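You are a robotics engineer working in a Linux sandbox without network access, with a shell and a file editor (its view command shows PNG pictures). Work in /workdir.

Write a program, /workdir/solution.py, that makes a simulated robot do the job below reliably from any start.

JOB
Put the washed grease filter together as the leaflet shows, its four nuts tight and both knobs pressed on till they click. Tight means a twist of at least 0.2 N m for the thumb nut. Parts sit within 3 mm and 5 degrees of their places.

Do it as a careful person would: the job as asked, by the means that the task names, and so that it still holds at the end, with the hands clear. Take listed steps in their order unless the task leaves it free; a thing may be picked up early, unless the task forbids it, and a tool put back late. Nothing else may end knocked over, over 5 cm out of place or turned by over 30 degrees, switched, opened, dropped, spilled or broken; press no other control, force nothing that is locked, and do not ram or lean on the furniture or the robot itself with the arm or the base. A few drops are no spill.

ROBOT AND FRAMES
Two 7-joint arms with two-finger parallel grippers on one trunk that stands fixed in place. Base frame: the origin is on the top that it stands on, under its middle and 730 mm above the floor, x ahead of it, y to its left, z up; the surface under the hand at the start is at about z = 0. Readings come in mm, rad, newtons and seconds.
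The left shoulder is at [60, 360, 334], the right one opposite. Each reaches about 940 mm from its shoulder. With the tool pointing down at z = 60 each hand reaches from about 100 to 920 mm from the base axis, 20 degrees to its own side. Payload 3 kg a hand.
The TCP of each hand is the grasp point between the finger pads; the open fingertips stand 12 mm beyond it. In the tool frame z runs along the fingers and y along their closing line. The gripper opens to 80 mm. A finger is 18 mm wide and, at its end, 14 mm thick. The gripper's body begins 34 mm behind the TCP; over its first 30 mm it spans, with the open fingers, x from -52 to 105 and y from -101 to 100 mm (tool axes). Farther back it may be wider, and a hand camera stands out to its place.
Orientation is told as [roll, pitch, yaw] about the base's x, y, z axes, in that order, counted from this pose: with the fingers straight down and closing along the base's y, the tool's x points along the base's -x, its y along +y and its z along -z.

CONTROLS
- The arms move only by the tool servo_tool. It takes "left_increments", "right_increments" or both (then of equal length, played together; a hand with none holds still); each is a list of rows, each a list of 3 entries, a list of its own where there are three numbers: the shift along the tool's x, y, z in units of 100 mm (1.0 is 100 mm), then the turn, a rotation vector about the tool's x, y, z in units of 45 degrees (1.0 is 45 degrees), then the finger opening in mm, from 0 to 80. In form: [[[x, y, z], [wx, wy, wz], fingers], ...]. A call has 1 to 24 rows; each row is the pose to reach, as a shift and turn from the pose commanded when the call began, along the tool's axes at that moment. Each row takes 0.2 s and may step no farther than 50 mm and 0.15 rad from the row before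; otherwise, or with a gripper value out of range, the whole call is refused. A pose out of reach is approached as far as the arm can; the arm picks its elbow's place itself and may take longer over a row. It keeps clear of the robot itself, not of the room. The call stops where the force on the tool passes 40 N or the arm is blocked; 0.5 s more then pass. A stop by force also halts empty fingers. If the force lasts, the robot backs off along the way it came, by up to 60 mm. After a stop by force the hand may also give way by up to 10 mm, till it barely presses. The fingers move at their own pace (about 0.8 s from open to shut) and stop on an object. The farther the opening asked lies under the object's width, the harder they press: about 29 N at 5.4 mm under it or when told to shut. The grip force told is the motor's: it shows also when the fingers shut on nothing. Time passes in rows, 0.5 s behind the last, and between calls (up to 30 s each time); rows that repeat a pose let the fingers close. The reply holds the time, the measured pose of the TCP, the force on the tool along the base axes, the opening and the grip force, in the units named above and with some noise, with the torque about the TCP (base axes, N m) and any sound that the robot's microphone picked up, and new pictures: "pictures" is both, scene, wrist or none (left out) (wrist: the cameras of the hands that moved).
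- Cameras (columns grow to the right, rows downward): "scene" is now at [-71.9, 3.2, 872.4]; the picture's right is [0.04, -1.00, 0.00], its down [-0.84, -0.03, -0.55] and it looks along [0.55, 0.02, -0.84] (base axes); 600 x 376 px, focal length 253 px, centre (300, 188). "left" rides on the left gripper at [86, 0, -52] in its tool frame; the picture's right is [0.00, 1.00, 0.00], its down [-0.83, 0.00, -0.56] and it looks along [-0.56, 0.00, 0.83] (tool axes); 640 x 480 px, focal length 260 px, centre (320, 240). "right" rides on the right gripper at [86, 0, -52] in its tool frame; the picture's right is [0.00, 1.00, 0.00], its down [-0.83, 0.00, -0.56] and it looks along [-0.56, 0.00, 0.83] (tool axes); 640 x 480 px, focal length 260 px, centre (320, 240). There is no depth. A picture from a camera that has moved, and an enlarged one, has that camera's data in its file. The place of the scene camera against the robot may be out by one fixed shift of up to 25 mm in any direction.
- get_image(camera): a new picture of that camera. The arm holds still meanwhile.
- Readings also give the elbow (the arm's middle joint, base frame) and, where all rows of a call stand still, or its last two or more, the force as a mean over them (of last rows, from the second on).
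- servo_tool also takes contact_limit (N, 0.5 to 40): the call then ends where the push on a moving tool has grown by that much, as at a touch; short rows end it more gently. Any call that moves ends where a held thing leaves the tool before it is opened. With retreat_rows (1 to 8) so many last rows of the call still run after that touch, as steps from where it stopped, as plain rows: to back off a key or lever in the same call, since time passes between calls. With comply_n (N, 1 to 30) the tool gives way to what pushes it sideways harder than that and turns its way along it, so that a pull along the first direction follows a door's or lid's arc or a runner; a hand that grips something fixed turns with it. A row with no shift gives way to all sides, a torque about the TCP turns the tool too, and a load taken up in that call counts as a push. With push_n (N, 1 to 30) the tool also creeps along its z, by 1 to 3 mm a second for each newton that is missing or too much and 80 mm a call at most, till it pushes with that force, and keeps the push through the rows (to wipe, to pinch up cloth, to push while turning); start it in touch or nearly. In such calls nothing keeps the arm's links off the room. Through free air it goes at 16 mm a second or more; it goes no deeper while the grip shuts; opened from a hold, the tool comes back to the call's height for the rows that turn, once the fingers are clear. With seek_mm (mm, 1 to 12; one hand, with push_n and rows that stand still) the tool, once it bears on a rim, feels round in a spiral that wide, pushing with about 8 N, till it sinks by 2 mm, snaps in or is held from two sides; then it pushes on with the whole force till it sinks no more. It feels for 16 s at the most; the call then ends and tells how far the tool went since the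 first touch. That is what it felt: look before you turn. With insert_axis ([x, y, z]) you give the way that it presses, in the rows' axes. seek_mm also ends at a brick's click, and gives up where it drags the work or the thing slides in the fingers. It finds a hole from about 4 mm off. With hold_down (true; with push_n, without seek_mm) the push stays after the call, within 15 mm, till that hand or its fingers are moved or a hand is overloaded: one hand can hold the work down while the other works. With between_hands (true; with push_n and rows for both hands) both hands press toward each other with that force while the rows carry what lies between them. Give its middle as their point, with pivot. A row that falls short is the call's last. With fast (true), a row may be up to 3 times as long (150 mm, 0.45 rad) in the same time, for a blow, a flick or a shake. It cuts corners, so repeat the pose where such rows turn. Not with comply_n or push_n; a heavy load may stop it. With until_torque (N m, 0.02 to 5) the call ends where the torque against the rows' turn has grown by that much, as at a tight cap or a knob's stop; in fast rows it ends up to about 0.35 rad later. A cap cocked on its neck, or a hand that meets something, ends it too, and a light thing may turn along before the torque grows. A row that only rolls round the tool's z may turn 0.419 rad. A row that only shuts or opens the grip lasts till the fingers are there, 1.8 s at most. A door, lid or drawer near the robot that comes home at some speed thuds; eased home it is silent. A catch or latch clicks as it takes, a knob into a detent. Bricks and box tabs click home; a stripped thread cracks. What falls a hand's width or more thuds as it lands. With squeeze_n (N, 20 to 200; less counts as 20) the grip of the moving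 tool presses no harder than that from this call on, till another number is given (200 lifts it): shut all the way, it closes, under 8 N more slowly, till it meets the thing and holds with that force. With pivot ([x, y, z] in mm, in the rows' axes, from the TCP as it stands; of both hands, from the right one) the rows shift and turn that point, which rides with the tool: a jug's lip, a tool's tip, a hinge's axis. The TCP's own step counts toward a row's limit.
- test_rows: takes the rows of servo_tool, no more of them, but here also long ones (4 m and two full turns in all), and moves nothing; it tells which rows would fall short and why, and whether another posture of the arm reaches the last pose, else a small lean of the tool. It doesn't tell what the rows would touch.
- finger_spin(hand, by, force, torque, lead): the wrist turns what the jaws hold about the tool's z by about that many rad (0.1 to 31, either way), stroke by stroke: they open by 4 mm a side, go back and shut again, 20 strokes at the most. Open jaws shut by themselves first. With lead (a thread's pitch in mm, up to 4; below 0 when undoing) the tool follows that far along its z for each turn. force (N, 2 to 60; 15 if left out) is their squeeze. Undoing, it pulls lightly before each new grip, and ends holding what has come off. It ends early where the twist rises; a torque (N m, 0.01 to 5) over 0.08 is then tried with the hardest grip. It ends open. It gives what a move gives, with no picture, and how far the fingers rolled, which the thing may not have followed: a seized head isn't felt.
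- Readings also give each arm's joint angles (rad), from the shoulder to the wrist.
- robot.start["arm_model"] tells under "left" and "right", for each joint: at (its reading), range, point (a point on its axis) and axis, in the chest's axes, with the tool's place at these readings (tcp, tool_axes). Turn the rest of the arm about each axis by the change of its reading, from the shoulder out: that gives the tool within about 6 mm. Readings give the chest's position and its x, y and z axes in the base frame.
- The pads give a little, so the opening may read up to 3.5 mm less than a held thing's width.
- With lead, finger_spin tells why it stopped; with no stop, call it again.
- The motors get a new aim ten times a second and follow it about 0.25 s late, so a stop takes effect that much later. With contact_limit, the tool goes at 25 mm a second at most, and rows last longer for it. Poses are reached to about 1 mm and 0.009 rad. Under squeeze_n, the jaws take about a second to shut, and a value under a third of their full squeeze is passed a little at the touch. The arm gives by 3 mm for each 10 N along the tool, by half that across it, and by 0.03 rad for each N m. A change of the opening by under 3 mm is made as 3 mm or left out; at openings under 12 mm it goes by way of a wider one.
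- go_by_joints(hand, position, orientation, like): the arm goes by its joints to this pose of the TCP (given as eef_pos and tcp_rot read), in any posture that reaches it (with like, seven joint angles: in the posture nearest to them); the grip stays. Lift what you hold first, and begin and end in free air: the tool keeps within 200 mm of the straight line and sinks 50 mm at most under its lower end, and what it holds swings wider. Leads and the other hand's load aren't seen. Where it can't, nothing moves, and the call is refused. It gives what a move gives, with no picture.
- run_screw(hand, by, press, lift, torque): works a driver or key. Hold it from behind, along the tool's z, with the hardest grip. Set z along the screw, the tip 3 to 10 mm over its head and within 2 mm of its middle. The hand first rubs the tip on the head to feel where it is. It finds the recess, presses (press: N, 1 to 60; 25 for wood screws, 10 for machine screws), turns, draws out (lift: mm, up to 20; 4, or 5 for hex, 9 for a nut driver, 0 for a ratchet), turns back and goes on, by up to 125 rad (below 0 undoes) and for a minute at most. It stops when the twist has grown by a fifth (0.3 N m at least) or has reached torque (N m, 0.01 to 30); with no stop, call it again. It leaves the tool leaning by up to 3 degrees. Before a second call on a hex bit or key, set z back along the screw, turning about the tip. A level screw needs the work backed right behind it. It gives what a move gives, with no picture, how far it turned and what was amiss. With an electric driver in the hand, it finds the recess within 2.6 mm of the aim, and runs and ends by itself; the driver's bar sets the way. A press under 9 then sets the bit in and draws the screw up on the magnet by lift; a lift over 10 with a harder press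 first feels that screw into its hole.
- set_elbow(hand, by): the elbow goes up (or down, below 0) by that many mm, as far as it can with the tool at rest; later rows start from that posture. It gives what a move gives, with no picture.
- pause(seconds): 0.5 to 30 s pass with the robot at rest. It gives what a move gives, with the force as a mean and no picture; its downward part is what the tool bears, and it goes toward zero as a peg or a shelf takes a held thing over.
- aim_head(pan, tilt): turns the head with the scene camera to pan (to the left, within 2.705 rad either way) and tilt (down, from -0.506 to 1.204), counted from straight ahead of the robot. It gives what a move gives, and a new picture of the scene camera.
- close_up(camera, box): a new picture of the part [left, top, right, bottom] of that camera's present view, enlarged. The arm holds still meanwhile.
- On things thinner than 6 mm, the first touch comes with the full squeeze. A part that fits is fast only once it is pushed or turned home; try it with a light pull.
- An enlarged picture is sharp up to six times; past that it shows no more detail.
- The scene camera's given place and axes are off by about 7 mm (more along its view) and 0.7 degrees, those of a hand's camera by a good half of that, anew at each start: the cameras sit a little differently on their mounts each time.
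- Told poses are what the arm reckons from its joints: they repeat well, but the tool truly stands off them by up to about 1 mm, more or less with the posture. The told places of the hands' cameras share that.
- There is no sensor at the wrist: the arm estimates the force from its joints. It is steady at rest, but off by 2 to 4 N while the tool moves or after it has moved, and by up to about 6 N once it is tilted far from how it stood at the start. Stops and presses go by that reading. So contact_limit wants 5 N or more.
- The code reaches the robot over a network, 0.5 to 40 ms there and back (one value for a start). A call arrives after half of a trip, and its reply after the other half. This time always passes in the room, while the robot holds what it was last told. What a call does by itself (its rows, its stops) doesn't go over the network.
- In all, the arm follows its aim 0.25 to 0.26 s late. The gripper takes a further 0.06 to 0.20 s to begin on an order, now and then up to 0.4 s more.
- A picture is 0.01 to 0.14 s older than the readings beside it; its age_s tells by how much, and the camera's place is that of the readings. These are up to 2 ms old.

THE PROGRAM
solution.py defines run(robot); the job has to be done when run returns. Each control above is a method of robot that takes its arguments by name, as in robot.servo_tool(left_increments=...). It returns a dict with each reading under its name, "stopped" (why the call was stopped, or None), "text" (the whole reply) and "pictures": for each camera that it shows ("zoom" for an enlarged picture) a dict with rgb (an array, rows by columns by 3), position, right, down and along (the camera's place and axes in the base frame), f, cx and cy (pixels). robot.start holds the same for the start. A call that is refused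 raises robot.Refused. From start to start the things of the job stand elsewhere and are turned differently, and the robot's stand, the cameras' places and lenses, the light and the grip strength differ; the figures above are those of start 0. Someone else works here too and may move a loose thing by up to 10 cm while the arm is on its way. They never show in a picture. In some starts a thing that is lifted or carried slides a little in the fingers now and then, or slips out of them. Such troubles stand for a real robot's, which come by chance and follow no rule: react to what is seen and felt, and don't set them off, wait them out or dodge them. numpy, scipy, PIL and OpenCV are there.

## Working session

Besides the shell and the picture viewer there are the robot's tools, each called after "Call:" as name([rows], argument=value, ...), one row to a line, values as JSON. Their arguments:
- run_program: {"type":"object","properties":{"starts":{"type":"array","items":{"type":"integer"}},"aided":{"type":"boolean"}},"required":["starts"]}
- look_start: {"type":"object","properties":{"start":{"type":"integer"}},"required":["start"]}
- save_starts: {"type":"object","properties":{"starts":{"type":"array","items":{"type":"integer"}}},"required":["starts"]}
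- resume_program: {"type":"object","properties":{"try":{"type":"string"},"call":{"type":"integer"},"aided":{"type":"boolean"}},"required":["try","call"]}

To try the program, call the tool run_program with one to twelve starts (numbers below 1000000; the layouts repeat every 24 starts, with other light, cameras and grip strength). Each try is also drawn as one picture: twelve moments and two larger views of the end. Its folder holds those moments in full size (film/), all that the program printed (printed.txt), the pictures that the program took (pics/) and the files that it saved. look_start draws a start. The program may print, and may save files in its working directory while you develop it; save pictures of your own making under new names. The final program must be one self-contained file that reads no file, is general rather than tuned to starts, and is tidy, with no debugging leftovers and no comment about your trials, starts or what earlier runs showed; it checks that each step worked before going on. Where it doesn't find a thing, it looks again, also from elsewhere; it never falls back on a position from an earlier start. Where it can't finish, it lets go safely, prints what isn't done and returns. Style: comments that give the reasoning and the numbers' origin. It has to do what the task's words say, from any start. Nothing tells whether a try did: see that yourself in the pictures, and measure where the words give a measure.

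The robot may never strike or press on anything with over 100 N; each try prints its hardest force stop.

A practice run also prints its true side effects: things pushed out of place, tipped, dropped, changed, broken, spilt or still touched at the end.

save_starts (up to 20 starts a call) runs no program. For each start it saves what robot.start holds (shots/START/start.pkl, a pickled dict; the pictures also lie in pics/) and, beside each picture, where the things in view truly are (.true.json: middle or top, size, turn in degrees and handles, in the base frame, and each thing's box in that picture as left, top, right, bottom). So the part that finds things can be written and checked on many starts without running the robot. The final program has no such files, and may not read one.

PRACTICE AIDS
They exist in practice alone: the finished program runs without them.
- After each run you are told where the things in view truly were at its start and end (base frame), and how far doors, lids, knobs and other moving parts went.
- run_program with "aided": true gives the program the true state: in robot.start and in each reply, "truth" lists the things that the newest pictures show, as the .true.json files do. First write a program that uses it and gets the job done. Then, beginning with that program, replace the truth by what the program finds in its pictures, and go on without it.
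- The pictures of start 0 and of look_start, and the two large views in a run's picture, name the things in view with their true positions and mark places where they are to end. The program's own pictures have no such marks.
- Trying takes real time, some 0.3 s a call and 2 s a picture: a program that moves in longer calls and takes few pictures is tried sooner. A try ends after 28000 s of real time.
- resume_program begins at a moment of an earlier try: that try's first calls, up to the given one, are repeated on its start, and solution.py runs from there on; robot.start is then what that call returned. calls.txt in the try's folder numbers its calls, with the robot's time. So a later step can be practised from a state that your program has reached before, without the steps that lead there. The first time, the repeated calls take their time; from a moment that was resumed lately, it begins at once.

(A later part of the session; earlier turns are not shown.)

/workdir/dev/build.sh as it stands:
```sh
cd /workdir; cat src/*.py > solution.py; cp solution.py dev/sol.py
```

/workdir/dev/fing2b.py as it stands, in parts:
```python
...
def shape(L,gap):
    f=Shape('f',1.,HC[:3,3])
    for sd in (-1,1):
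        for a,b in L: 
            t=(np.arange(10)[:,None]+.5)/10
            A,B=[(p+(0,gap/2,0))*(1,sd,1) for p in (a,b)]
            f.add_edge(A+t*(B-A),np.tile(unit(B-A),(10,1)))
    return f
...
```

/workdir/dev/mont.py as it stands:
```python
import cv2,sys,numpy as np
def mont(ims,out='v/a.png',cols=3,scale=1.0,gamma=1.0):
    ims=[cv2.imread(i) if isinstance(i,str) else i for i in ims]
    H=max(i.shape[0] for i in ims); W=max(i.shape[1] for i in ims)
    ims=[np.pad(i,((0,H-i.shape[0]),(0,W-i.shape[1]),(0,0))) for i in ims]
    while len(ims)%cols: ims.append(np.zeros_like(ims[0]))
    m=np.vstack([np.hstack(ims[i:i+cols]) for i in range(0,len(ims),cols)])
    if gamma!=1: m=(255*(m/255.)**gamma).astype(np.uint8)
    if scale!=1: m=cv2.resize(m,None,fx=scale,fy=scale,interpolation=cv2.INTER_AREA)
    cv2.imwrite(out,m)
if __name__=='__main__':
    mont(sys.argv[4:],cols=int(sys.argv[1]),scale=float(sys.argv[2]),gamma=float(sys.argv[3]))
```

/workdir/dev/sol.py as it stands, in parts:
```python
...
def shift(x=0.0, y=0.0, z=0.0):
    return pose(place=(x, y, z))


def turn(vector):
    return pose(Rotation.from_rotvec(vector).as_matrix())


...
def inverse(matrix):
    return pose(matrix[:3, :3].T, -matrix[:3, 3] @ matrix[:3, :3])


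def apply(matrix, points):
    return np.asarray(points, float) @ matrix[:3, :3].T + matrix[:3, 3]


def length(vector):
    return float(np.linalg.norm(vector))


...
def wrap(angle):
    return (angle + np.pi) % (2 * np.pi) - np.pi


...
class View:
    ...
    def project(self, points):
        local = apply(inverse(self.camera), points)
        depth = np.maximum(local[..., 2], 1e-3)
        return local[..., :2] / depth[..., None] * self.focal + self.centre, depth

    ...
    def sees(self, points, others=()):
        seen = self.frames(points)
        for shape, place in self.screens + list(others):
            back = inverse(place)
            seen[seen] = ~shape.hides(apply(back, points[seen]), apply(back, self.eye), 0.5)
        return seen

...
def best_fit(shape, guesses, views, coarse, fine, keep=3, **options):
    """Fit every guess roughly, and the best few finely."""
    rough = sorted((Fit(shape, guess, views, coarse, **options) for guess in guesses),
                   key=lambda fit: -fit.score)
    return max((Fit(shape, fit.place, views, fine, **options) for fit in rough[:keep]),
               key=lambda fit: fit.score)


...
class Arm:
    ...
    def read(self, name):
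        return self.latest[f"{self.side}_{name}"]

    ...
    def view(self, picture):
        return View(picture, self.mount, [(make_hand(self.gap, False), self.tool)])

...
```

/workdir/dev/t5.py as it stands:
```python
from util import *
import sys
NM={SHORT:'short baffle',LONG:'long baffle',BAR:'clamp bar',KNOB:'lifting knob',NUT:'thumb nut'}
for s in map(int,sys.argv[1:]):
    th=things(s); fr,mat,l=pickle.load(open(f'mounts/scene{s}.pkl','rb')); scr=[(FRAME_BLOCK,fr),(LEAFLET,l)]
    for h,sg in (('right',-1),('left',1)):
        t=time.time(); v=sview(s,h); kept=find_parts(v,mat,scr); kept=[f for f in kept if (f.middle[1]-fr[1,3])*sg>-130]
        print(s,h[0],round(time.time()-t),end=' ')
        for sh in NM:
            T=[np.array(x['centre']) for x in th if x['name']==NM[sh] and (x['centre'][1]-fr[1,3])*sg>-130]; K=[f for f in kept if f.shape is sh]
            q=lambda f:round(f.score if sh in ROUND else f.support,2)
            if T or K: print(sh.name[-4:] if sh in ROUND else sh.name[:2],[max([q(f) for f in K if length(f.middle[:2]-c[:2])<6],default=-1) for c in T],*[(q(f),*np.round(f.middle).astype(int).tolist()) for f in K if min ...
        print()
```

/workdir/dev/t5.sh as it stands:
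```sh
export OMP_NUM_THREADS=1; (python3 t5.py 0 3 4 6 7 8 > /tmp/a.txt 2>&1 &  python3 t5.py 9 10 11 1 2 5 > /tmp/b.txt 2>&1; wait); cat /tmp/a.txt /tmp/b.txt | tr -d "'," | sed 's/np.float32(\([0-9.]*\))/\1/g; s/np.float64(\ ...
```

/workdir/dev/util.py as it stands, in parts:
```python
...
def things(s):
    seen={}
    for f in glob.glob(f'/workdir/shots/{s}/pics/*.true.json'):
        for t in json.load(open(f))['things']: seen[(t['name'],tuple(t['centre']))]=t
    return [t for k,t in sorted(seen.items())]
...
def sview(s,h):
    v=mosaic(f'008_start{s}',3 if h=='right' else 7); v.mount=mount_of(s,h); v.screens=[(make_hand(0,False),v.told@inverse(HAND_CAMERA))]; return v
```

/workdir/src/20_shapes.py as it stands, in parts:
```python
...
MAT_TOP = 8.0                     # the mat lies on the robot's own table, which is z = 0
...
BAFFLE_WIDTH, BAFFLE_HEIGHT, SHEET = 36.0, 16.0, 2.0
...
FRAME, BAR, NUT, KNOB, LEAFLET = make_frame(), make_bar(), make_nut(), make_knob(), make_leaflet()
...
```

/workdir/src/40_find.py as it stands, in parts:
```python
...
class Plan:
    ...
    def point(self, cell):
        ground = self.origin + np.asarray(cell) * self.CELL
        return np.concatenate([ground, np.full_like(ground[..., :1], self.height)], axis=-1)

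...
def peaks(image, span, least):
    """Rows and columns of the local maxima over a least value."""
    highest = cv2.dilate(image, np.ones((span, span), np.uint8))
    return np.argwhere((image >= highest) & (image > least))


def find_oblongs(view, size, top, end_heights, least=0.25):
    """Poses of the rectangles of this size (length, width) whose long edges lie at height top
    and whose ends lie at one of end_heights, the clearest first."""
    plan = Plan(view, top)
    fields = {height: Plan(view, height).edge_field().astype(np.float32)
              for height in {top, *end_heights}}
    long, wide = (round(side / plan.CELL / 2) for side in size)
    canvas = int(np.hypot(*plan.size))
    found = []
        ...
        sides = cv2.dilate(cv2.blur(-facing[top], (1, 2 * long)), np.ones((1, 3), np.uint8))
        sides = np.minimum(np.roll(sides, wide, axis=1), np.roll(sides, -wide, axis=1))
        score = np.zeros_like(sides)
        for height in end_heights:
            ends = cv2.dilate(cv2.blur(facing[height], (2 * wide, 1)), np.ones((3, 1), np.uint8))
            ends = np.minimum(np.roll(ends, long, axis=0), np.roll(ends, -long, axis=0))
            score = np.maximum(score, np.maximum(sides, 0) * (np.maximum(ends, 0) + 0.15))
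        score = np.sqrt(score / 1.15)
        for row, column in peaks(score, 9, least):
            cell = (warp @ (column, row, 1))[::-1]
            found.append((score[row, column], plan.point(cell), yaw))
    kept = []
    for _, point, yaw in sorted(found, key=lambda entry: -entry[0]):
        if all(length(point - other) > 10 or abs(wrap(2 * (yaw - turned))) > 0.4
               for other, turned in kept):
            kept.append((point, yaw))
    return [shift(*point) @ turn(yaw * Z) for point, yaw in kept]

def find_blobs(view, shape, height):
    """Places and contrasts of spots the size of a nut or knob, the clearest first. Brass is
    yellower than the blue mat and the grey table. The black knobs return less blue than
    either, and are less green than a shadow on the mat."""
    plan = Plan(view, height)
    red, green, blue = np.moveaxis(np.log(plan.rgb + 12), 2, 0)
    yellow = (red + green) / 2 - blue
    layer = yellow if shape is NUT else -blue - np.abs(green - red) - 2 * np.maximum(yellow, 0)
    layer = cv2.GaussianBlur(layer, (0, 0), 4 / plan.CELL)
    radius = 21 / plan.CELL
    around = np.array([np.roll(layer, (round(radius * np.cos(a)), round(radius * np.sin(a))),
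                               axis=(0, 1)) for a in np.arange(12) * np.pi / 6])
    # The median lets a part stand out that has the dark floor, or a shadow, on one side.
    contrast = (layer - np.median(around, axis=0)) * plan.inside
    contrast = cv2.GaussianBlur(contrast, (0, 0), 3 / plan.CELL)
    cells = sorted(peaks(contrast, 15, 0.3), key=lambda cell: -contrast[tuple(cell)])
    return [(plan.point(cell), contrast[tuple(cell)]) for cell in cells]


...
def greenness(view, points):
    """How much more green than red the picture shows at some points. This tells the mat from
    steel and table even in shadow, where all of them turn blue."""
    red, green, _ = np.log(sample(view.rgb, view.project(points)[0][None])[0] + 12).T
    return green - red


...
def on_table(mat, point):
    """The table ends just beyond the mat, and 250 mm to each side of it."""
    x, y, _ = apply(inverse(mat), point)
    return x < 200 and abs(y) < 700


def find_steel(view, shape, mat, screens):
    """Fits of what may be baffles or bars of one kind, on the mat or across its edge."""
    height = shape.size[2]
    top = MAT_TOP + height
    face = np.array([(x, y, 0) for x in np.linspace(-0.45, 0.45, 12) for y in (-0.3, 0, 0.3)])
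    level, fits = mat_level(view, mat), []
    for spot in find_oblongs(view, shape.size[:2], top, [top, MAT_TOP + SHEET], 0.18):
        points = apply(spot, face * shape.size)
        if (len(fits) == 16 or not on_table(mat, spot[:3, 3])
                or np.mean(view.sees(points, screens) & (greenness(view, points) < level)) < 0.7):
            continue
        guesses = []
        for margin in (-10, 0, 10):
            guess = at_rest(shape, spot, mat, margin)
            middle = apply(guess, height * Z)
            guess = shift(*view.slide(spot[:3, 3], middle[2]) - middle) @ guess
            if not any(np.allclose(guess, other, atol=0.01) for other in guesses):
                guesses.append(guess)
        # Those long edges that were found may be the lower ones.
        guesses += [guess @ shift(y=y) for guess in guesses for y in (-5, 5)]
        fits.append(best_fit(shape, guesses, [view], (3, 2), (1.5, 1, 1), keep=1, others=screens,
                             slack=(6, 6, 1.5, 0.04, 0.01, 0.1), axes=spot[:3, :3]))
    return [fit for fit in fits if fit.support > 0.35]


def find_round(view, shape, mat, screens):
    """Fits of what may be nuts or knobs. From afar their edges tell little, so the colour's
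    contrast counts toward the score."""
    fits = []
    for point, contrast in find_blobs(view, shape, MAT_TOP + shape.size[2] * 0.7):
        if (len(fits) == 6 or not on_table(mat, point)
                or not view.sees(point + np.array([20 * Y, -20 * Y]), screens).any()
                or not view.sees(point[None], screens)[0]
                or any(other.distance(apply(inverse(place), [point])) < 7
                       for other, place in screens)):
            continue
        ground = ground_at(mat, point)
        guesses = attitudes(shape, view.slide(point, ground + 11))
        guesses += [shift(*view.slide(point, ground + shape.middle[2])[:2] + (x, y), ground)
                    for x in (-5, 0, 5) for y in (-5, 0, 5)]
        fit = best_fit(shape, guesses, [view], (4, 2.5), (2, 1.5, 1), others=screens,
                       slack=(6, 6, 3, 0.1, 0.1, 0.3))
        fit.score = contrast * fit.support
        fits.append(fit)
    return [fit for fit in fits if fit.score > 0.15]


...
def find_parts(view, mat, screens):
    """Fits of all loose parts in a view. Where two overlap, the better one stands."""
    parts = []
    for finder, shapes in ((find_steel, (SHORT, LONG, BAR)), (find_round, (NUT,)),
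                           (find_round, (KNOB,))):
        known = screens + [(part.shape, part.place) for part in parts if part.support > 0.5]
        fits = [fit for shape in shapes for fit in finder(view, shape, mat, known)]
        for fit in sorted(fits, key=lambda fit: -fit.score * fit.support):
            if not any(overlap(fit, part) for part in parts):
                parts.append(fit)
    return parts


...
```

```bash
cd /workdir && python3 - <<'E'
s=open('src/40_find.py').read()
a=s.index('        for row, column in peaks(score, 9, least):'); b=s.index('def find_blobs(')
s=s[:a]+'''        rows, columns = peaks(score, 9, 0.18).T
        cells = np.c_[columns, rows, np.ones(len(rows))] @ warp[::-1].T
        found.append(np.c_[score[rows, columns], plan.point(cells), np.full(len(rows), yaw)])
    found, spots = np.vstack(found), []
    while len(found) and len(spots) < 200:
        best = found[found[:, 0].argmax()]
        spots.append(shift(*best[1:4]) @ turn(best[4] * Z))
        found = found[(np.linalg.norm(found[:, 1:4] - best[1:4], axis=1) > 10)
                      | (np.abs(wrap(2 * (found[:, 4] - best[4]))) > 0.4)]
    return spots


'''+s[b:]
s=s.replace("end_heights, least=0.25):","end_heights):").replace("[top, MAT_TOP + SHEET], 0.18)","[top, MAT_TOP + SHEET])")
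s=s.replace('''        fits.append(best_fit(shape, guesses, [view], (3, 2), (1.5, 1, 1), keep=1, others=screens,
                             slack=(6, 6, 1.5, 0.04, 0.01, 0.1), axes=spot[:3, :3]))
    return [fit for fit in fits if fit.support > 0.35]
''','''        fits.append(best_fit(shape, guesses, [view], (3, 2), (1.5, 1, 1), keep=2, others=screens,
                             slack=(6, 6, 1.5, 0.04, 0.01, 0.1), axes=spot[:3, :3]))
    for fit in fits:
        # Only the ends tell a short baffle from a long one, or a bar from the mat's edge.
        along = apply(inverse(fit.place), fit.points)[:, 0]
        ends = [fit.borne[side * along > shape.size[0] / 2 - 0.5] for side in (-1, 1)]
        fit.merit = np.sqrt(fit.support * min(end.sum() / (len(end) + 1) for end in ends))
    return [fit for fit in fits if fit.merit > 0.3]
''')
s=s.replace('''        fit.score = contrast * fit.support
        fits.append(fit)
    return [fit for fit in fits if fit.score > 0.15]''','''        fit.merit = min(contrast, 1.0) * fit.support
        fits.append(fit)
    return [fit for fit in fits if fit.merit > 0.15]''').replace("counts toward the score","counts toward their merit")
s=s.replace("peaks(contrast, 15, 0.3)","peaks(contrast, 15, 0.5 if shape is NUT else 0.3)")
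s=s.replace("key=lambda fit: -fit.score * fit.support","key=lambda fit: -fit.merit").replace("if part.support > 0.5]","if part.merit > 0.45]")
open('src/40_find.py','w').write(s)
E
sh dev/build.sh; cd dev; sed -i 's/round(f.score if sh in ROUND else f.support,2)/round(f.merit,2)/' t5.py; sh t5.sh
```

```text
0 r 11 sh [0.74 0.74 0.64 0.54 0.63] cl [0.74 0.34] knob [0.52 0.49] (0.2 352 -274 19) 
0 l 12 lo [0.84 0.86 0.78 0.72] cl [0.65 0.66] knob [] (0.21 705 178 11) (0.2 278 734 12)  nut [0.72 0.6] (0.77 465 440 22) (0.72 601 284 21) 
3 r 11 sh [0.74 0.51 0.59 0.6 0.64] cl [0.75 0.72] knob [-1 0.37] (0.35 732 -402 18) (0.19 739 -237 25) 
3 l 10 lo [0.86 0.68 0.72 0.73] cl [0.72 0.7] knob [] (0.18 392 174 19) (0.17 737 140 25)  nut [0.45 -1] (0.71 621 250 21) 
4 r 11 sh [0.6 0.65 0.56 0.55 0.53] cl [0.71 0.69] knob [0.77 0.46] (0.31 742 -420 11) 
4 l 11 lo [0.89 0.71 0.76 0.8] cl [0.71 0.69] knob [] (0.34 744 165 11)  nut [0.66 0.64] (0.7 270 305 14) (0.52 566 333 11) 
6 r 10 sh [0.66 0.64 0.58 0.58 0.62] cl [0.78 0.77] knob [0.63 0.62] 
6 l 10 lo [0.71 0.9 0.8 0.81] cl [0.6 0.59]  nut [0.88 0.89] (0.76 629 401 21) (0.58 616 475 12) 
7 r 10 sh [0.7 -1 0.59 0.51 0.61] lo [] (0.59 507 -221 18) (0.37 313 11 8) cl [0.73 0.74] knob [0.64 0.54] 
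7 l 11 lo [0.52 0.68 0.73 -1] cl [0.61 0.62] knob [] (0.19 625 533 11) (0.18 509 269 19)  nut [0.76 0.62] (0.88 331 320 21) (0.75 475 432 22) 
8 r 11 sh [0.76 0.75 0.57 0.56 0.58] cl [0.55 0.56] knob [0.84 -1] 
8 l 12 lo [0.87 0.86 0.77 0.81] cl [-1 -1]  nut [0.46 0.33] (0.95 431 332 21) (0.79 642 263 21) 
9 r 12 sh [0.69 0.63 -1 0.52 0.56] lo [] (0.55 509 -205 18) cl [0.72 0.72] knob [0.57 0.52] 
9 l 12 lo [0.68 0.77 0.8 0.81] cl [0.74 0.73]  nut [0.84 0.73] (0.8 396 272 22) (0.79 441 489 22) 
10 r 11 sh [0.7 0.46 0.55 0.58 0.58] cl [0.46 0.73] knob [0.74 0.66] 
10 l 11 lo [0.9 0.87 0.77 0.8] cl [0.61 0.61]  nut [0.69 0.36] (0.92 328 199 22) (0.88 334 363 21) 
11 r 11 sh [0.66 0.72 0.62 0.62 0.6] cl [0.79 0.78] knob [0.75 0.71] 
11 l 11 lo [0.64 0.67 0.77 0.81] cl [0.64 0.61]  nut [0.87 0.72] (0.91 415 298 22) (0.79 561 439 22) 
1 r 11 sh [0.68 0.75 -1 0.64 0.6] lo [] (0.65 498 -226 17) cl [0.77 0.77] knob [0.48 0.67] 
1 l 10 lo [0.89 0.88 0.79 0.79] cl [0.65 0.62] knob [] (0.17 686 470 11)  nut [0.8 0.73] (0.85 329 417 22) (0.69 647 430 21) 
2 r 11 sh [0.74 0.78 -1 0.59 0.6] lo [] (0.58 499 -233 17) cl [0.74 -1] knob [0.53 -1] 
2 l 12 lo [0.78 0.84 0.78 0.81] cl [0.65 0.61]  nut [0.78 0.86] (0.8 652 268 21) (0.47 643 483 12) 
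5 r 12 sh [0.58 0.76 0.64 0.56 0.57] cl [-1 -1] knob [0.65 0.44] 
5 l 11 lo [0.9 0.86 0.79 0.82] cl [0.72 0.7]  nut [0.84 0.75] (0.95 349 226 21) (0.45 313 418 12) 
```

```bash
cd /workdir && python3 - <<'E'
s=open('src/40_find.py').read()
s=s.replace('''    face = np.array([(x, y, 0) for x in np.linspace(-0.45, 0.45, 12) for y in (-0.3, 0, 0.3)])
''','''    face = np.array([(x, y, 0) for x in np.linspace(-0.45, 0.45, 24) for y in (-0.3, 0, 0.3)])
''')
s=s.replace('''        if (len(fits) == 16 or not on_table(mat, spot[:3, 3])
                or np.mean(view.sees(points, screens) & (greenness(view, points) < level)) < 0.7):
            continue''','''        steel = view.sees(points, screens) & (greenness(view, points) < level)
        if (len(fits) == 16 or not on_table(mat, spot[:3, 3])
                or steel.reshape(6, -1).mean(axis=1).min() < 0.55):      # in every sixth of it
            continue''')
open('src/40_find.py','w').write(s)
E
sh dev/build.sh; cd dev; cat > t6.py <<'E'
from util import *
ims=[]
for s,h,nm,sh in ((3,'right','lifting knob',KNOB),(8,'right','lifting knob',KNOB),(2,'right','lifting knob',KNOB),(3,'left','thumb nut',NUT)):
    v=sview(s,h); B=find_blobs(v,sh,8+sh.size[2]*.7)
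    for x in things(s):
        if x['name']==nm:
            c=np.array(x['centre'],float); u=v.project(c)[0]; im=cv2.getRectSubPix(v.rgb[:,:,::-1].copy(),(120,120),tuple(map(float,u)))
            ims.append(cv2.resize(np.clip(im,0,255).astype(np.uint8),None,fx=3,fy=3,interpolation=cv2.INTER_CUBIC))
            print(s,c,[(i,p.round(),round(float(k),2)) for i,(p,k) in enumerate(B) if length(p-c)<30])
mont(ims,out='../v/a.png',cols=4,gamma=.8)
E
python3 t6.py
```

```text
3 [ 435. -575.   20.] [(23, array([ 432., -565.,   25.]), 0.82)]
3 [ 670. -532.   20.] [(9, array([ 660., -525.,   25.]), 0.99)]
8 [ 266. -386.   12.] [(3, array([ 274., -383.,   25.]), 1.01)]
8 [ 388. -488.   20.] [(13, array([ 389., -478.,   25.]), 0.72)]
2 [ 350. -354.   20.] [(14, array([ 355., -356.,   25.]), 0.59)]
2 [ 413. -348.   20.] [(17, array([ 408., -354.,   25.]), 0.52)]
3 [367. 280.  13.] [(3, array([365., 280.,  19.]), 0.81)]
3 [707. 266.  16.] [(2, array([702., 268.,  19.]), 1.1)]
```

View /workdir/v/a.png

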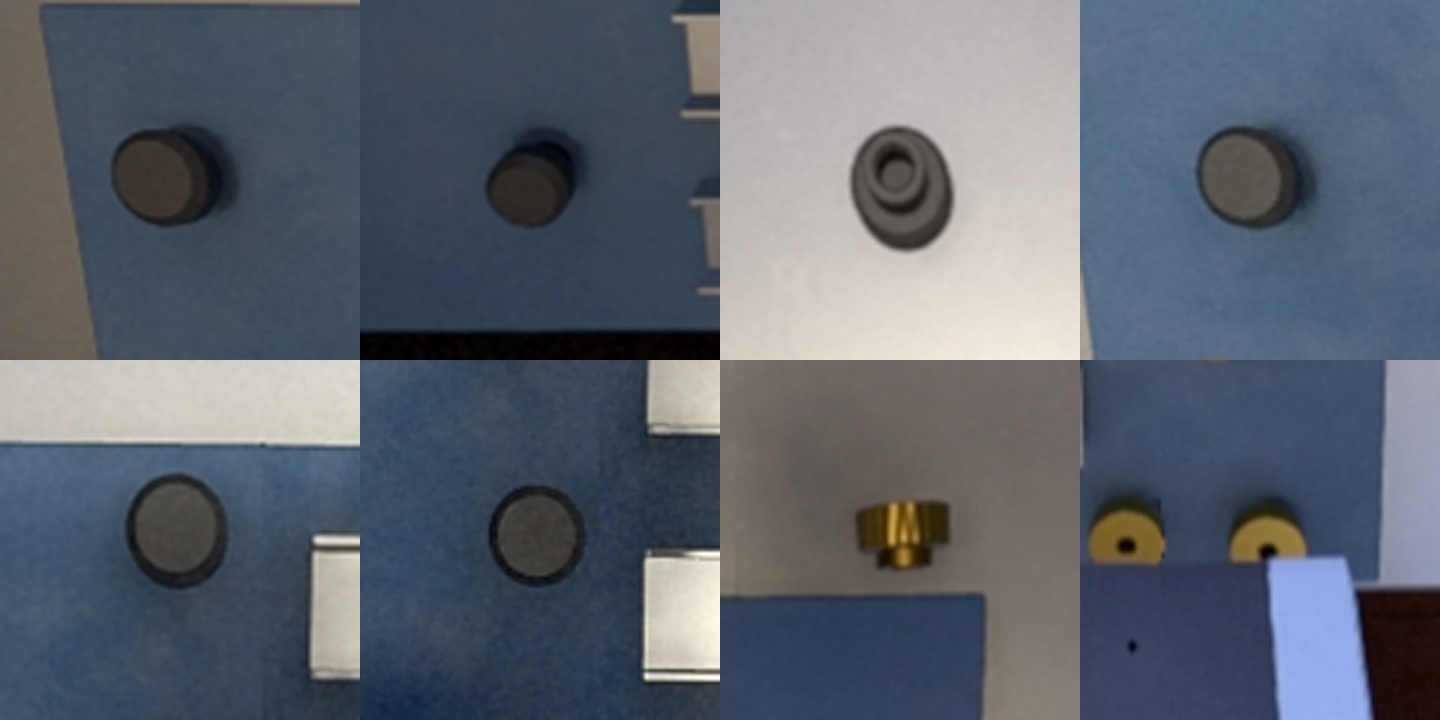

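```bash
cd /workdir && ls . dev src runs && wc -l src/*.py && cat src/10_head.py src/20_shapes.py
```

```text
.:
dev
pics
runs
shots
solution.py
src
start0
v

dev:
base.py
build.sh
exp1.py
exp2.py
exp3.py
exp4.py
fing.py
fing0.pkl
fing1.pkl
fing2.pkl
fing2.py
fing2b.py
fing3.py
fl.pkl
fr1.py
fr2.py
frv.pkl
m1.py
m2.py
m3.py
meas.py
mont.py
mounts
prof.py
sol.py
survey_run.py
t1.py
t2.py
t3.py
t4.py
t5.py
t5.sh
t6.py
util.py

runs:
002_start1
003_start0
004_start0
005_start0
007_start8
008_start0
008_start1
008_start10
008_start11
008_start2
008_start3
008_start4
008_start5
008_start6
008_start7
008_start8
008_start9
009_start8
010_start8
011_start8
012_start8
013_start1
013_start2
013_start5

src:
10_head.py
20_shapes.py
30_vision.py
40_find.py
50_arm.py
   80 src/10_head.py
  255 src/20_shapes.py
  143 src/30_vision.py
  278 src/40_find.py
  141 src/50_arm.py
  897 total
"""Put the grease filter together as its leaflet shows.

The leaflet's order: five short baffles, open side up, between the teeth of the lower ledges;
four long baffles, open side down, over the teeth of the upper ledges; two clamp bars over the
studs; four thumb nuts, collar down; two knobs on the bars' pins.

Every part is found by fitting its edges to pictures of the hand cameras. The fits leave about
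1 mm of play, so a held part and the frame are measured together, by the same camera, just
before the part goes in: what is wrong with that camera's place then drops out.

Units are mm, rad and N. A pose is a 4 x 4 matrix, in the base frame unless said otherwise.
"""
import cv2
import numpy as np
from scipy.optimize import linprog
from scipy.spatial.transform import Rotation

X, Y, Z = np.eye(3)


# ---------------------------------------------------------------------------------- poses

def pose(axes=np.eye(3), place=(0, 0, 0)):
    matrix = np.eye(4)
    matrix[:3, :3] = axes
    matrix[:3, 3] = place
    return matrix


def shift(x=0.0, y=0.0, z=0.0):
    return pose(place=(x, y, z))


def turn(vector):
    return pose(Rotation.from_rotvec(vector).as_matrix())


def turn_of(matrix):
    return Rotation.from_matrix(matrix[:3, :3]).as_rotvec()


def inverse(matrix):
    return pose(matrix[:3, :3].T, -matrix[:3, 3] @ matrix[:3, :3])


def apply(matrix, points):
    return np.asarray(points, float) @ matrix[:3, :3].T + matrix[:3, 3]


def length(vector):
    return float(np.linalg.norm(vector))


def unit(vector):
    return vector / np.maximum(np.linalg.norm(vector, axis=-1, keepdims=True), 1e-9)


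def angle_between(a, b):
    return float(np.arccos(np.clip(unit(a) @ unit(b), -1, 1)))


def swing(a, b):
    """The smallest turn that takes direction a to direction b."""
    axis = np.cross(a, b)
    return turn((unit(axis) if length(axis) > 1e-9 else X) * angle_between(a, b))


def heading(vector):
    return float(np.arctan2(vector[1], vector[0]))


def wrap(angle):
    return (angle + np.pi) % (2 * np.pi) - np.pi


def turned_about(matrix, point, change):
    """The pose after a turn, given in the base's axes, about a point."""
    return shift(*point) @ change @ shift(*-np.asarray(point)) @ matrix


# --------------------------------------------------------------------------------- shapes

class Shape:
    """A thing in its own axes: boxes and upright cylinders that fill it, and its sharp edges."""

    def __init__(self, name, step, middle=(0, 0, 0)):
        self.name, self.step, self.middle = name, step, np.array(middle, float)
        self.boxes, self.cylinders, self.barrels = np.zeros((0, 2, 3)), [], []
        self.points, self.tangents = np.zeros((0, 3)), np.zeros((0, 3))

    def add_box(self, corner, opposite):
        self.boxes = np.r_[self.boxes, [np.sort([corner, opposite], axis=0)]]

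    def add_cylinder(self, x, y, radius, low, high, outlined=True):
        self.cylinders.append((x, y, radius, low, high))
        if outlined:
            self.barrels.append(self.cylinders[-1])

    def line(self, start, end, step=None):
        start, end = np.array(start, float), np.array(end, float)
        count = max(1, round(length(end - start) / (step or self.step)))
        along = (np.arange(count)[:, None] + 0.5) / count
        return start + along * (end - start), np.tile(unit(end - start), (count, 1))

    def add_edge(self, points, tangents):
        self.points, self.tangents = np.r_[self.points, points], np.r_[self.tangents, tangents]

    def add_line(self, start, end, step=None):
        self.add_edge(*self.line(start, end, step))

    def add_ring(self, x, y, radius, z):
        angles = np.linspace(0, 2 * np.pi, max(12, round(5 * radius)), endpoint=False)
        cos, sin = np.cos(angles), np.sin(angles)
        self.add_edge(np.c_[x + radius * cos, y + radius * sin, z + 0 * cos],
                      np.c_[-sin, cos, 0 * cos])

    def add_prism(self, section, half_length):
        """The edges of a section in (y, z) that is drawn out along x. The ends are sampled
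        more closely, since they alone tell where the prism is along its length."""
        for first, second in zip(section, section[1:] + section[:1]):
            self.add_line((-half_length, *first), (half_length, *first))
            for x in (-half_length, half_length):
                self.add_line((x, *first), (x, *second), 2.0)

    def edges_seen_from(self, eye):
        """Points and tangents of the edges and of the cylinders' outlines that an eye sees."""
        parts = [(self.points, self.tangents)]
        for x, y, radius, low, high in self.barrels:
            away = eye[:2] - (x, y)
            spread = np.arccos(min(1.0, radius / max(length(away), 1e-6)))
            for angle in heading(away) + np.array([-spread, spread]):
                foot = (x + radius * np.cos(angle), y + radius * np.sin(angle))
                parts.append(self.line((*foot, low), (*foot, high), 1.5))
        points, tangents = (np.vstack(column) for column in zip(*parts))
        seen = ~self.hides(points, eye)
        return points[seen], tangents[seen]

    def hides(self, points, eye, margin=-0.25):
        """Which sight lines pass through the body. It is shrunk a little by default, so that
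        it doesn't hide the edges on its own face."""
        rays = eye - points
        rays[np.abs(rays) < 1e-6] = 1e-6
        first = (self.boxes[:, None, 0] - margin - points) / rays
        second = (self.boxes[:, None, 1] + margin - points) / rays
        enter = np.maximum(np.minimum(first, second).max(axis=2), 0)
        hidden = (enter < np.minimum(np.maximum(first, second).min(axis=2), 1)).any(axis=0)
        square = (rays[:, :2] ** 2).sum(axis=1)
        for x, y, radius, low, high in self.cylinders:
            off = points[:, :2] - (x, y)
            nearest = -(off * rays[:, :2]).sum(axis=1) / square
            chord = nearest ** 2 - ((off ** 2).sum(axis=1) - (radius + margin) ** 2) / square
            chord = np.sqrt(np.maximum(chord, 0))
            caps = (np.array([[low - margin], [high + margin]]) - points[:, 2]) / rays[:, 2]
            enter = np.maximum(np.maximum(nearest - chord, caps.min(axis=0)), 0)
            hidden |= enter < np.minimum(nearest + chord, caps.max(axis=0))
        return hidden

    def distance(self, points):
        """How far the nearest of these points is from the body; below 0 inside it."""
        beyond = [np.maximum(self.boxes[:, None, 0] - points,
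                             points - self.boxes[:, None, 1]).reshape(-1, 3)]
        for x, y, radius, low, high in self.cylinders:
            beyond.append(np.c_[np.hypot(*(points[:, :2] - (x, y)).T) - radius,
                                np.maximum(low - points[:, 2], points[:, 2] - high)])
        return min(float((np.linalg.norm(np.maximum(out, 0), axis=1)
                          + np.minimum(out.max(axis=1), 0)).min(initial=1e3)) for out in beyond)


def separation(shape, place, other, other_place):
    """The distance between two bodies, as their edge points tell it; below 0 if they overlap."""
    relative = inverse(place) @ other_place
    return min(shape.distance(apply(relative, other.points)),
               other.distance(apply(inverse(relative), shape.points)))


# All sizes below are those of the parts themselves, measured in close-ups. A part's own z
# points up as it sits in the finished filter, and starts at its underside.
MAT_TOP = 8.0                     # the mat lies on the robot's own table, which is z = 0
PITCH = 56.0                      # from one baffle to the next
LOWER_LEDGE, UPPER_LEDGE, RIM = 8.0, 16.0, 32.0
STUD_X, STUD_Y, STUD_TOP = 142.0, 74.0, 58.0
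BAFFLE_WIDTH, BAFFLE_HEIGHT, SHEET = 36.0, 16.0, 2.0
BAR_WIDTH, BAR_THICKNESS, PIN_TOP = 24.0, 9.0, 19.0
BAR_TOP = RIM + BAR_THICKNESS


def make_frame():
    """Its edges are bevelled, and so show up to 0.8 mm inside the true corners."""
    frame = Shape("frame", 7.0, (0, 0, RIM))
    for side in (-1, 1):
        frame.add_box((131.2 * side, -95, 0), (151.5 * side, 95, RIM))
        frame.add_line((131.2 * side, -86, RIM), (131.2 * side, 86, RIM), 4.0)
        frame.add_line((151.5 * side, -95, RIM), (151.5 * side, 95, RIM), 4.0)
        frame.add_line((-131, 95 * side, 31.3), (131, 95 * side, 31.3))
        for inner, top in ((52.5, 7.2), (71.4, 15.2), (86.2, 31.3)):
            frame.add_box((-132, inner * side, 0), (132, 95 * side, top))
            frame.add_line((-131, inner * side, top), (131, inner * side, top))
        for x in PITCH * np.array([-1.5, -0.5, 0.5, 1.5]):
            for half, inner, outer, top in ((7.0, 54, 70.5, 16.5), (12.5, 72, 85.5, 24.7)):
                frame.add_box((x - half, inner * side, 0), (x + half, outer * side, top))
                for flank in (x - half, x + half):
                    frame.add_line((flank, inner * side, top), (flank, outer * side, top), 4.0)
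        for x in (-STUD_X, STUD_X):
            frame.add_cylinder(x, STUD_Y * side, 2.9, RIM, STUD_TOP - 1)
            frame.add_ring(x, STUD_Y * side, 2.0, STUD_TOP)
    return frame


def make_baffle(name, size, open_up):
    baffle = Shape(name, 5.0, (0, 0, BAFFLE_HEIGHT / 2))
    baffle.size = np.array([size, BAFFLE_WIDTH, BAFFLE_HEIGHT])
    outer, inner = BAFFLE_WIDTH / 2, BAFFLE_WIDTH / 2 - SHEET
    back, floor, lip = ((0, SHEET, BAFFLE_HEIGHT) if open_up
                        else (BAFFLE_HEIGHT, BAFFLE_HEIGHT - SHEET, 0))
    baffle.add_prism([(-outer, back), (outer, back), (outer, lip), (inner, lip), (inner, floor),
                      (-inner, floor), (-inner, lip), (-outer, lip)], size / 2)
    baffle.add_box((-size / 2, -outer, back), (size / 2, outer, floor))
    for side in (-1, 1):
        baffle.add_box((-size / 2, inner * side, back), (size / 2, outer * side, lip))
    return baffle


def make_bar():
    bar = Shape("clamp bar", 6.0, (0, 0, BAR_THICKNESS / 2))
    bar.size = np.array([304, BAR_WIDTH, BAR_THICKNESS])
    half = BAR_WIDTH / 2
    bar.add_prism([(-half, 0), (half, 0), (half, BAR_THICKNESS), (-half, BAR_THICKNESS)], 152)
    bar.add_box((-152, -half, 0), (152, half, BAR_THICKNESS))
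    bar.add_cylinder(0, 0, 4, BAR_THICKNESS, PIN_TOP - 1)
    bar.add_ring(0, 0, 3, PIN_TOP)
    bar.add_ring(0, 0, 4, BAR_THICKNESS)
    for x in (-STUD_X, STUD_X):
        bar.add_ring(x, 0, 4, BAR_THICKNESS)
        bar.add_ring(x, 0, 4, 0)
    return bar


def make_nut():
    nut = Shape("thumb nut", 1.5, (0, 0, 10.5))
    nut.size, nut.lean = np.array([25.0, 25.0, 16.0]), 0.8    # at rest on rim and collar
    nut.add_cylinder(0, 0, 7.5, 0, 5.6)
    nut.add_cylinder(0, 0, 12.4, 5, 16)
    for radius, z in ((3.5, 0), (7.4, 0.2), (7.5, 5), (12.3, 5.2), (12.3, 15.8), (3.5, 16)):
        nut.add_ring(0, 0, radius, z)
    return nut


def make_knob():
    knob = Shape("knob", 1.5, (0, 0, 16.5))
    knob.size, knob.lean = np.array([27.0, 27.0, 24.0]), 1.15
    knob.add_cylinder(0, 0, 8, 0, 11)
    knob.add_cylinder(0, 0, 13.5, 12.5, 20.6)
    knob.add_cylinder(0, 0, 10.6, 10.5, 24, outlined=False)
    for radius, z in ((4.3, 0), (8, 0), (13.5, 12.5), (13.5, 20.6), (10.6, 24)):
        knob.add_ring(0, 0, radius, z)
    return knob


def make_leaflet():
    """An A3 sheet: y along its foot, z up its face, and its stand behind it at x < 0."""
    leaflet = Shape("leaflet", 8.0, (0, 0, 0))
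    leaflet.add_box((-60, -210, 0), (0, 210, 297))
    for y in (-210, 210):
        leaflet.add_line((0, y, 0), (0, y, 297))
    for z in (0, 297):
        leaflet.add_line((0, -210, z), (0, 210, z))
    for y in (-101, 0, 101):                    # the printed lines between its panels
        leaflet.add_line((0, y, 8), (0, y, 265))
    return leaflet


def make_mat():
    mat = Shape("mat", 10.0, (0, 0, MAT_TOP))
    mat.add_box((-175, -460, 0), (175, 460, MAT_TOP))
    for side in (-1, 1):
        mat.add_line((175 * side, -460, MAT_TOP), (175 * side, 460, MAT_TOP))
        mat.add_line((-175, 460 * side, MAT_TOP), (175, 460 * side, MAT_TOP), 5.0)
    return mat


def make_block(name, corner, opposite):
    block = Shape(name, 1.0)
    block.add_box(corner, opposite)
    return block


MAT, TABLE = make_mat(), make_block("table", (-2e3, -2e3, -500), (2e3, 2e3, 0))
FRAME_BLOCK = make_block("room of the frame", (-152, -95, 0), (152, 95, RIM))
FRAME, BAR, NUT, KNOB, LEAFLET = make_frame(), make_bar(), make_nut(), make_knob(), make_leaflet()
SHORT = make_baffle("short baffle", 140.0, open_up=True)
LONG = make_baffle("long baffle", 170.0, open_up=False)
ROUND = (NUT, KNOB)
LEAFLET_LEAN = shift(z=4) @ turn(-np.radians(30) * Y)


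HAND_CAMERA = pose(np.array([[0, 1, 0], [-0.8269, 0, -0.5623], [-0.5623, 0, 0.8269]]).T,
                   (86.36, 0, -52.06))          # as the readings tell it, in the tool's axes


def make_hand(opening, with_camera=True):
    """The gripper in the tool's axes, as the other hand's camera shows it from the side."""
    hand = Shape("hand", 12.0)
    for side in (-1, 1):
        for half, inner, outer, tip, root in ((9, 0, 14.3, 12, -5), (10, 0, 19.5, -5, -13),
                                              (10.5, 2, 25.5, -13, -34)):
            hand.add_box((-half, side * (opening / 2 + inner), root),
                         (half, side * (opening / 2 + outer), tip))
    hand.add_box((-22, -101, -46), (22, 101, -34))
    hand.add_box((-32, -104, -105), (32, 104, -46))
    hand.add_box((-52, -45, -105), (-32, 45, -42))         # the box opposite the camera
    hand.add_box((-55, -55, -290), (55, 55, -105))         # the wrist
    if with_camera:
        hand.add_box((74, -22, -78), (97, 22, -46))
        hand.add_box((30, -22, -88), (106, 22, -58))
    hand.points = np.array([(x, y, z) for box in hand.boxes
                            for x in box[:, 0] for y in box[:, 1] for z in box[:, 2]])
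    return hand


def make_finger_edges(opening):
    """The straight edges that a hand's camera sees of its own fingers, in the tool's axes,
    measured from how they move as the fingers open."""
    fingers = Shape("fingers", 1.0, HAND_CAMERA[:3, 3])
    for start, end in (((8.24, 9.53, 10.11), (8.60, 9.44, -2.08)),
                       ((9.05, 14.13, 8.83), (9.15, 14.21, -2.65)),
                       ((9.22, 15.14, -6.02), (10.29, 22.64, -18.97)),
                       ((8.65, 7.86, -6.17), (9.86, 15.43, -19.40)),
                       ((10.36, 25.20, -22.60), (10.41, 25.24, -29.10)),
                       ((10.16, 11.58, -24.00), (10.09, 11.52, -29.71)),
                       ((8.68, 7.31, -6.01), (8.48, 0.69, -5.86)),
                       ((-9.51, 6.31, -5.80), (-9.50, 0.61, -5.65)),
                       ((7.06, 10.34, 10.81), (6.09, 3.33, 11.41))):
        for side in (-1, 1):
            fingers.add_line(*((np.array([start, end]) + opening / 2 * Y) * (1, side, 1)))
    return fingers
```

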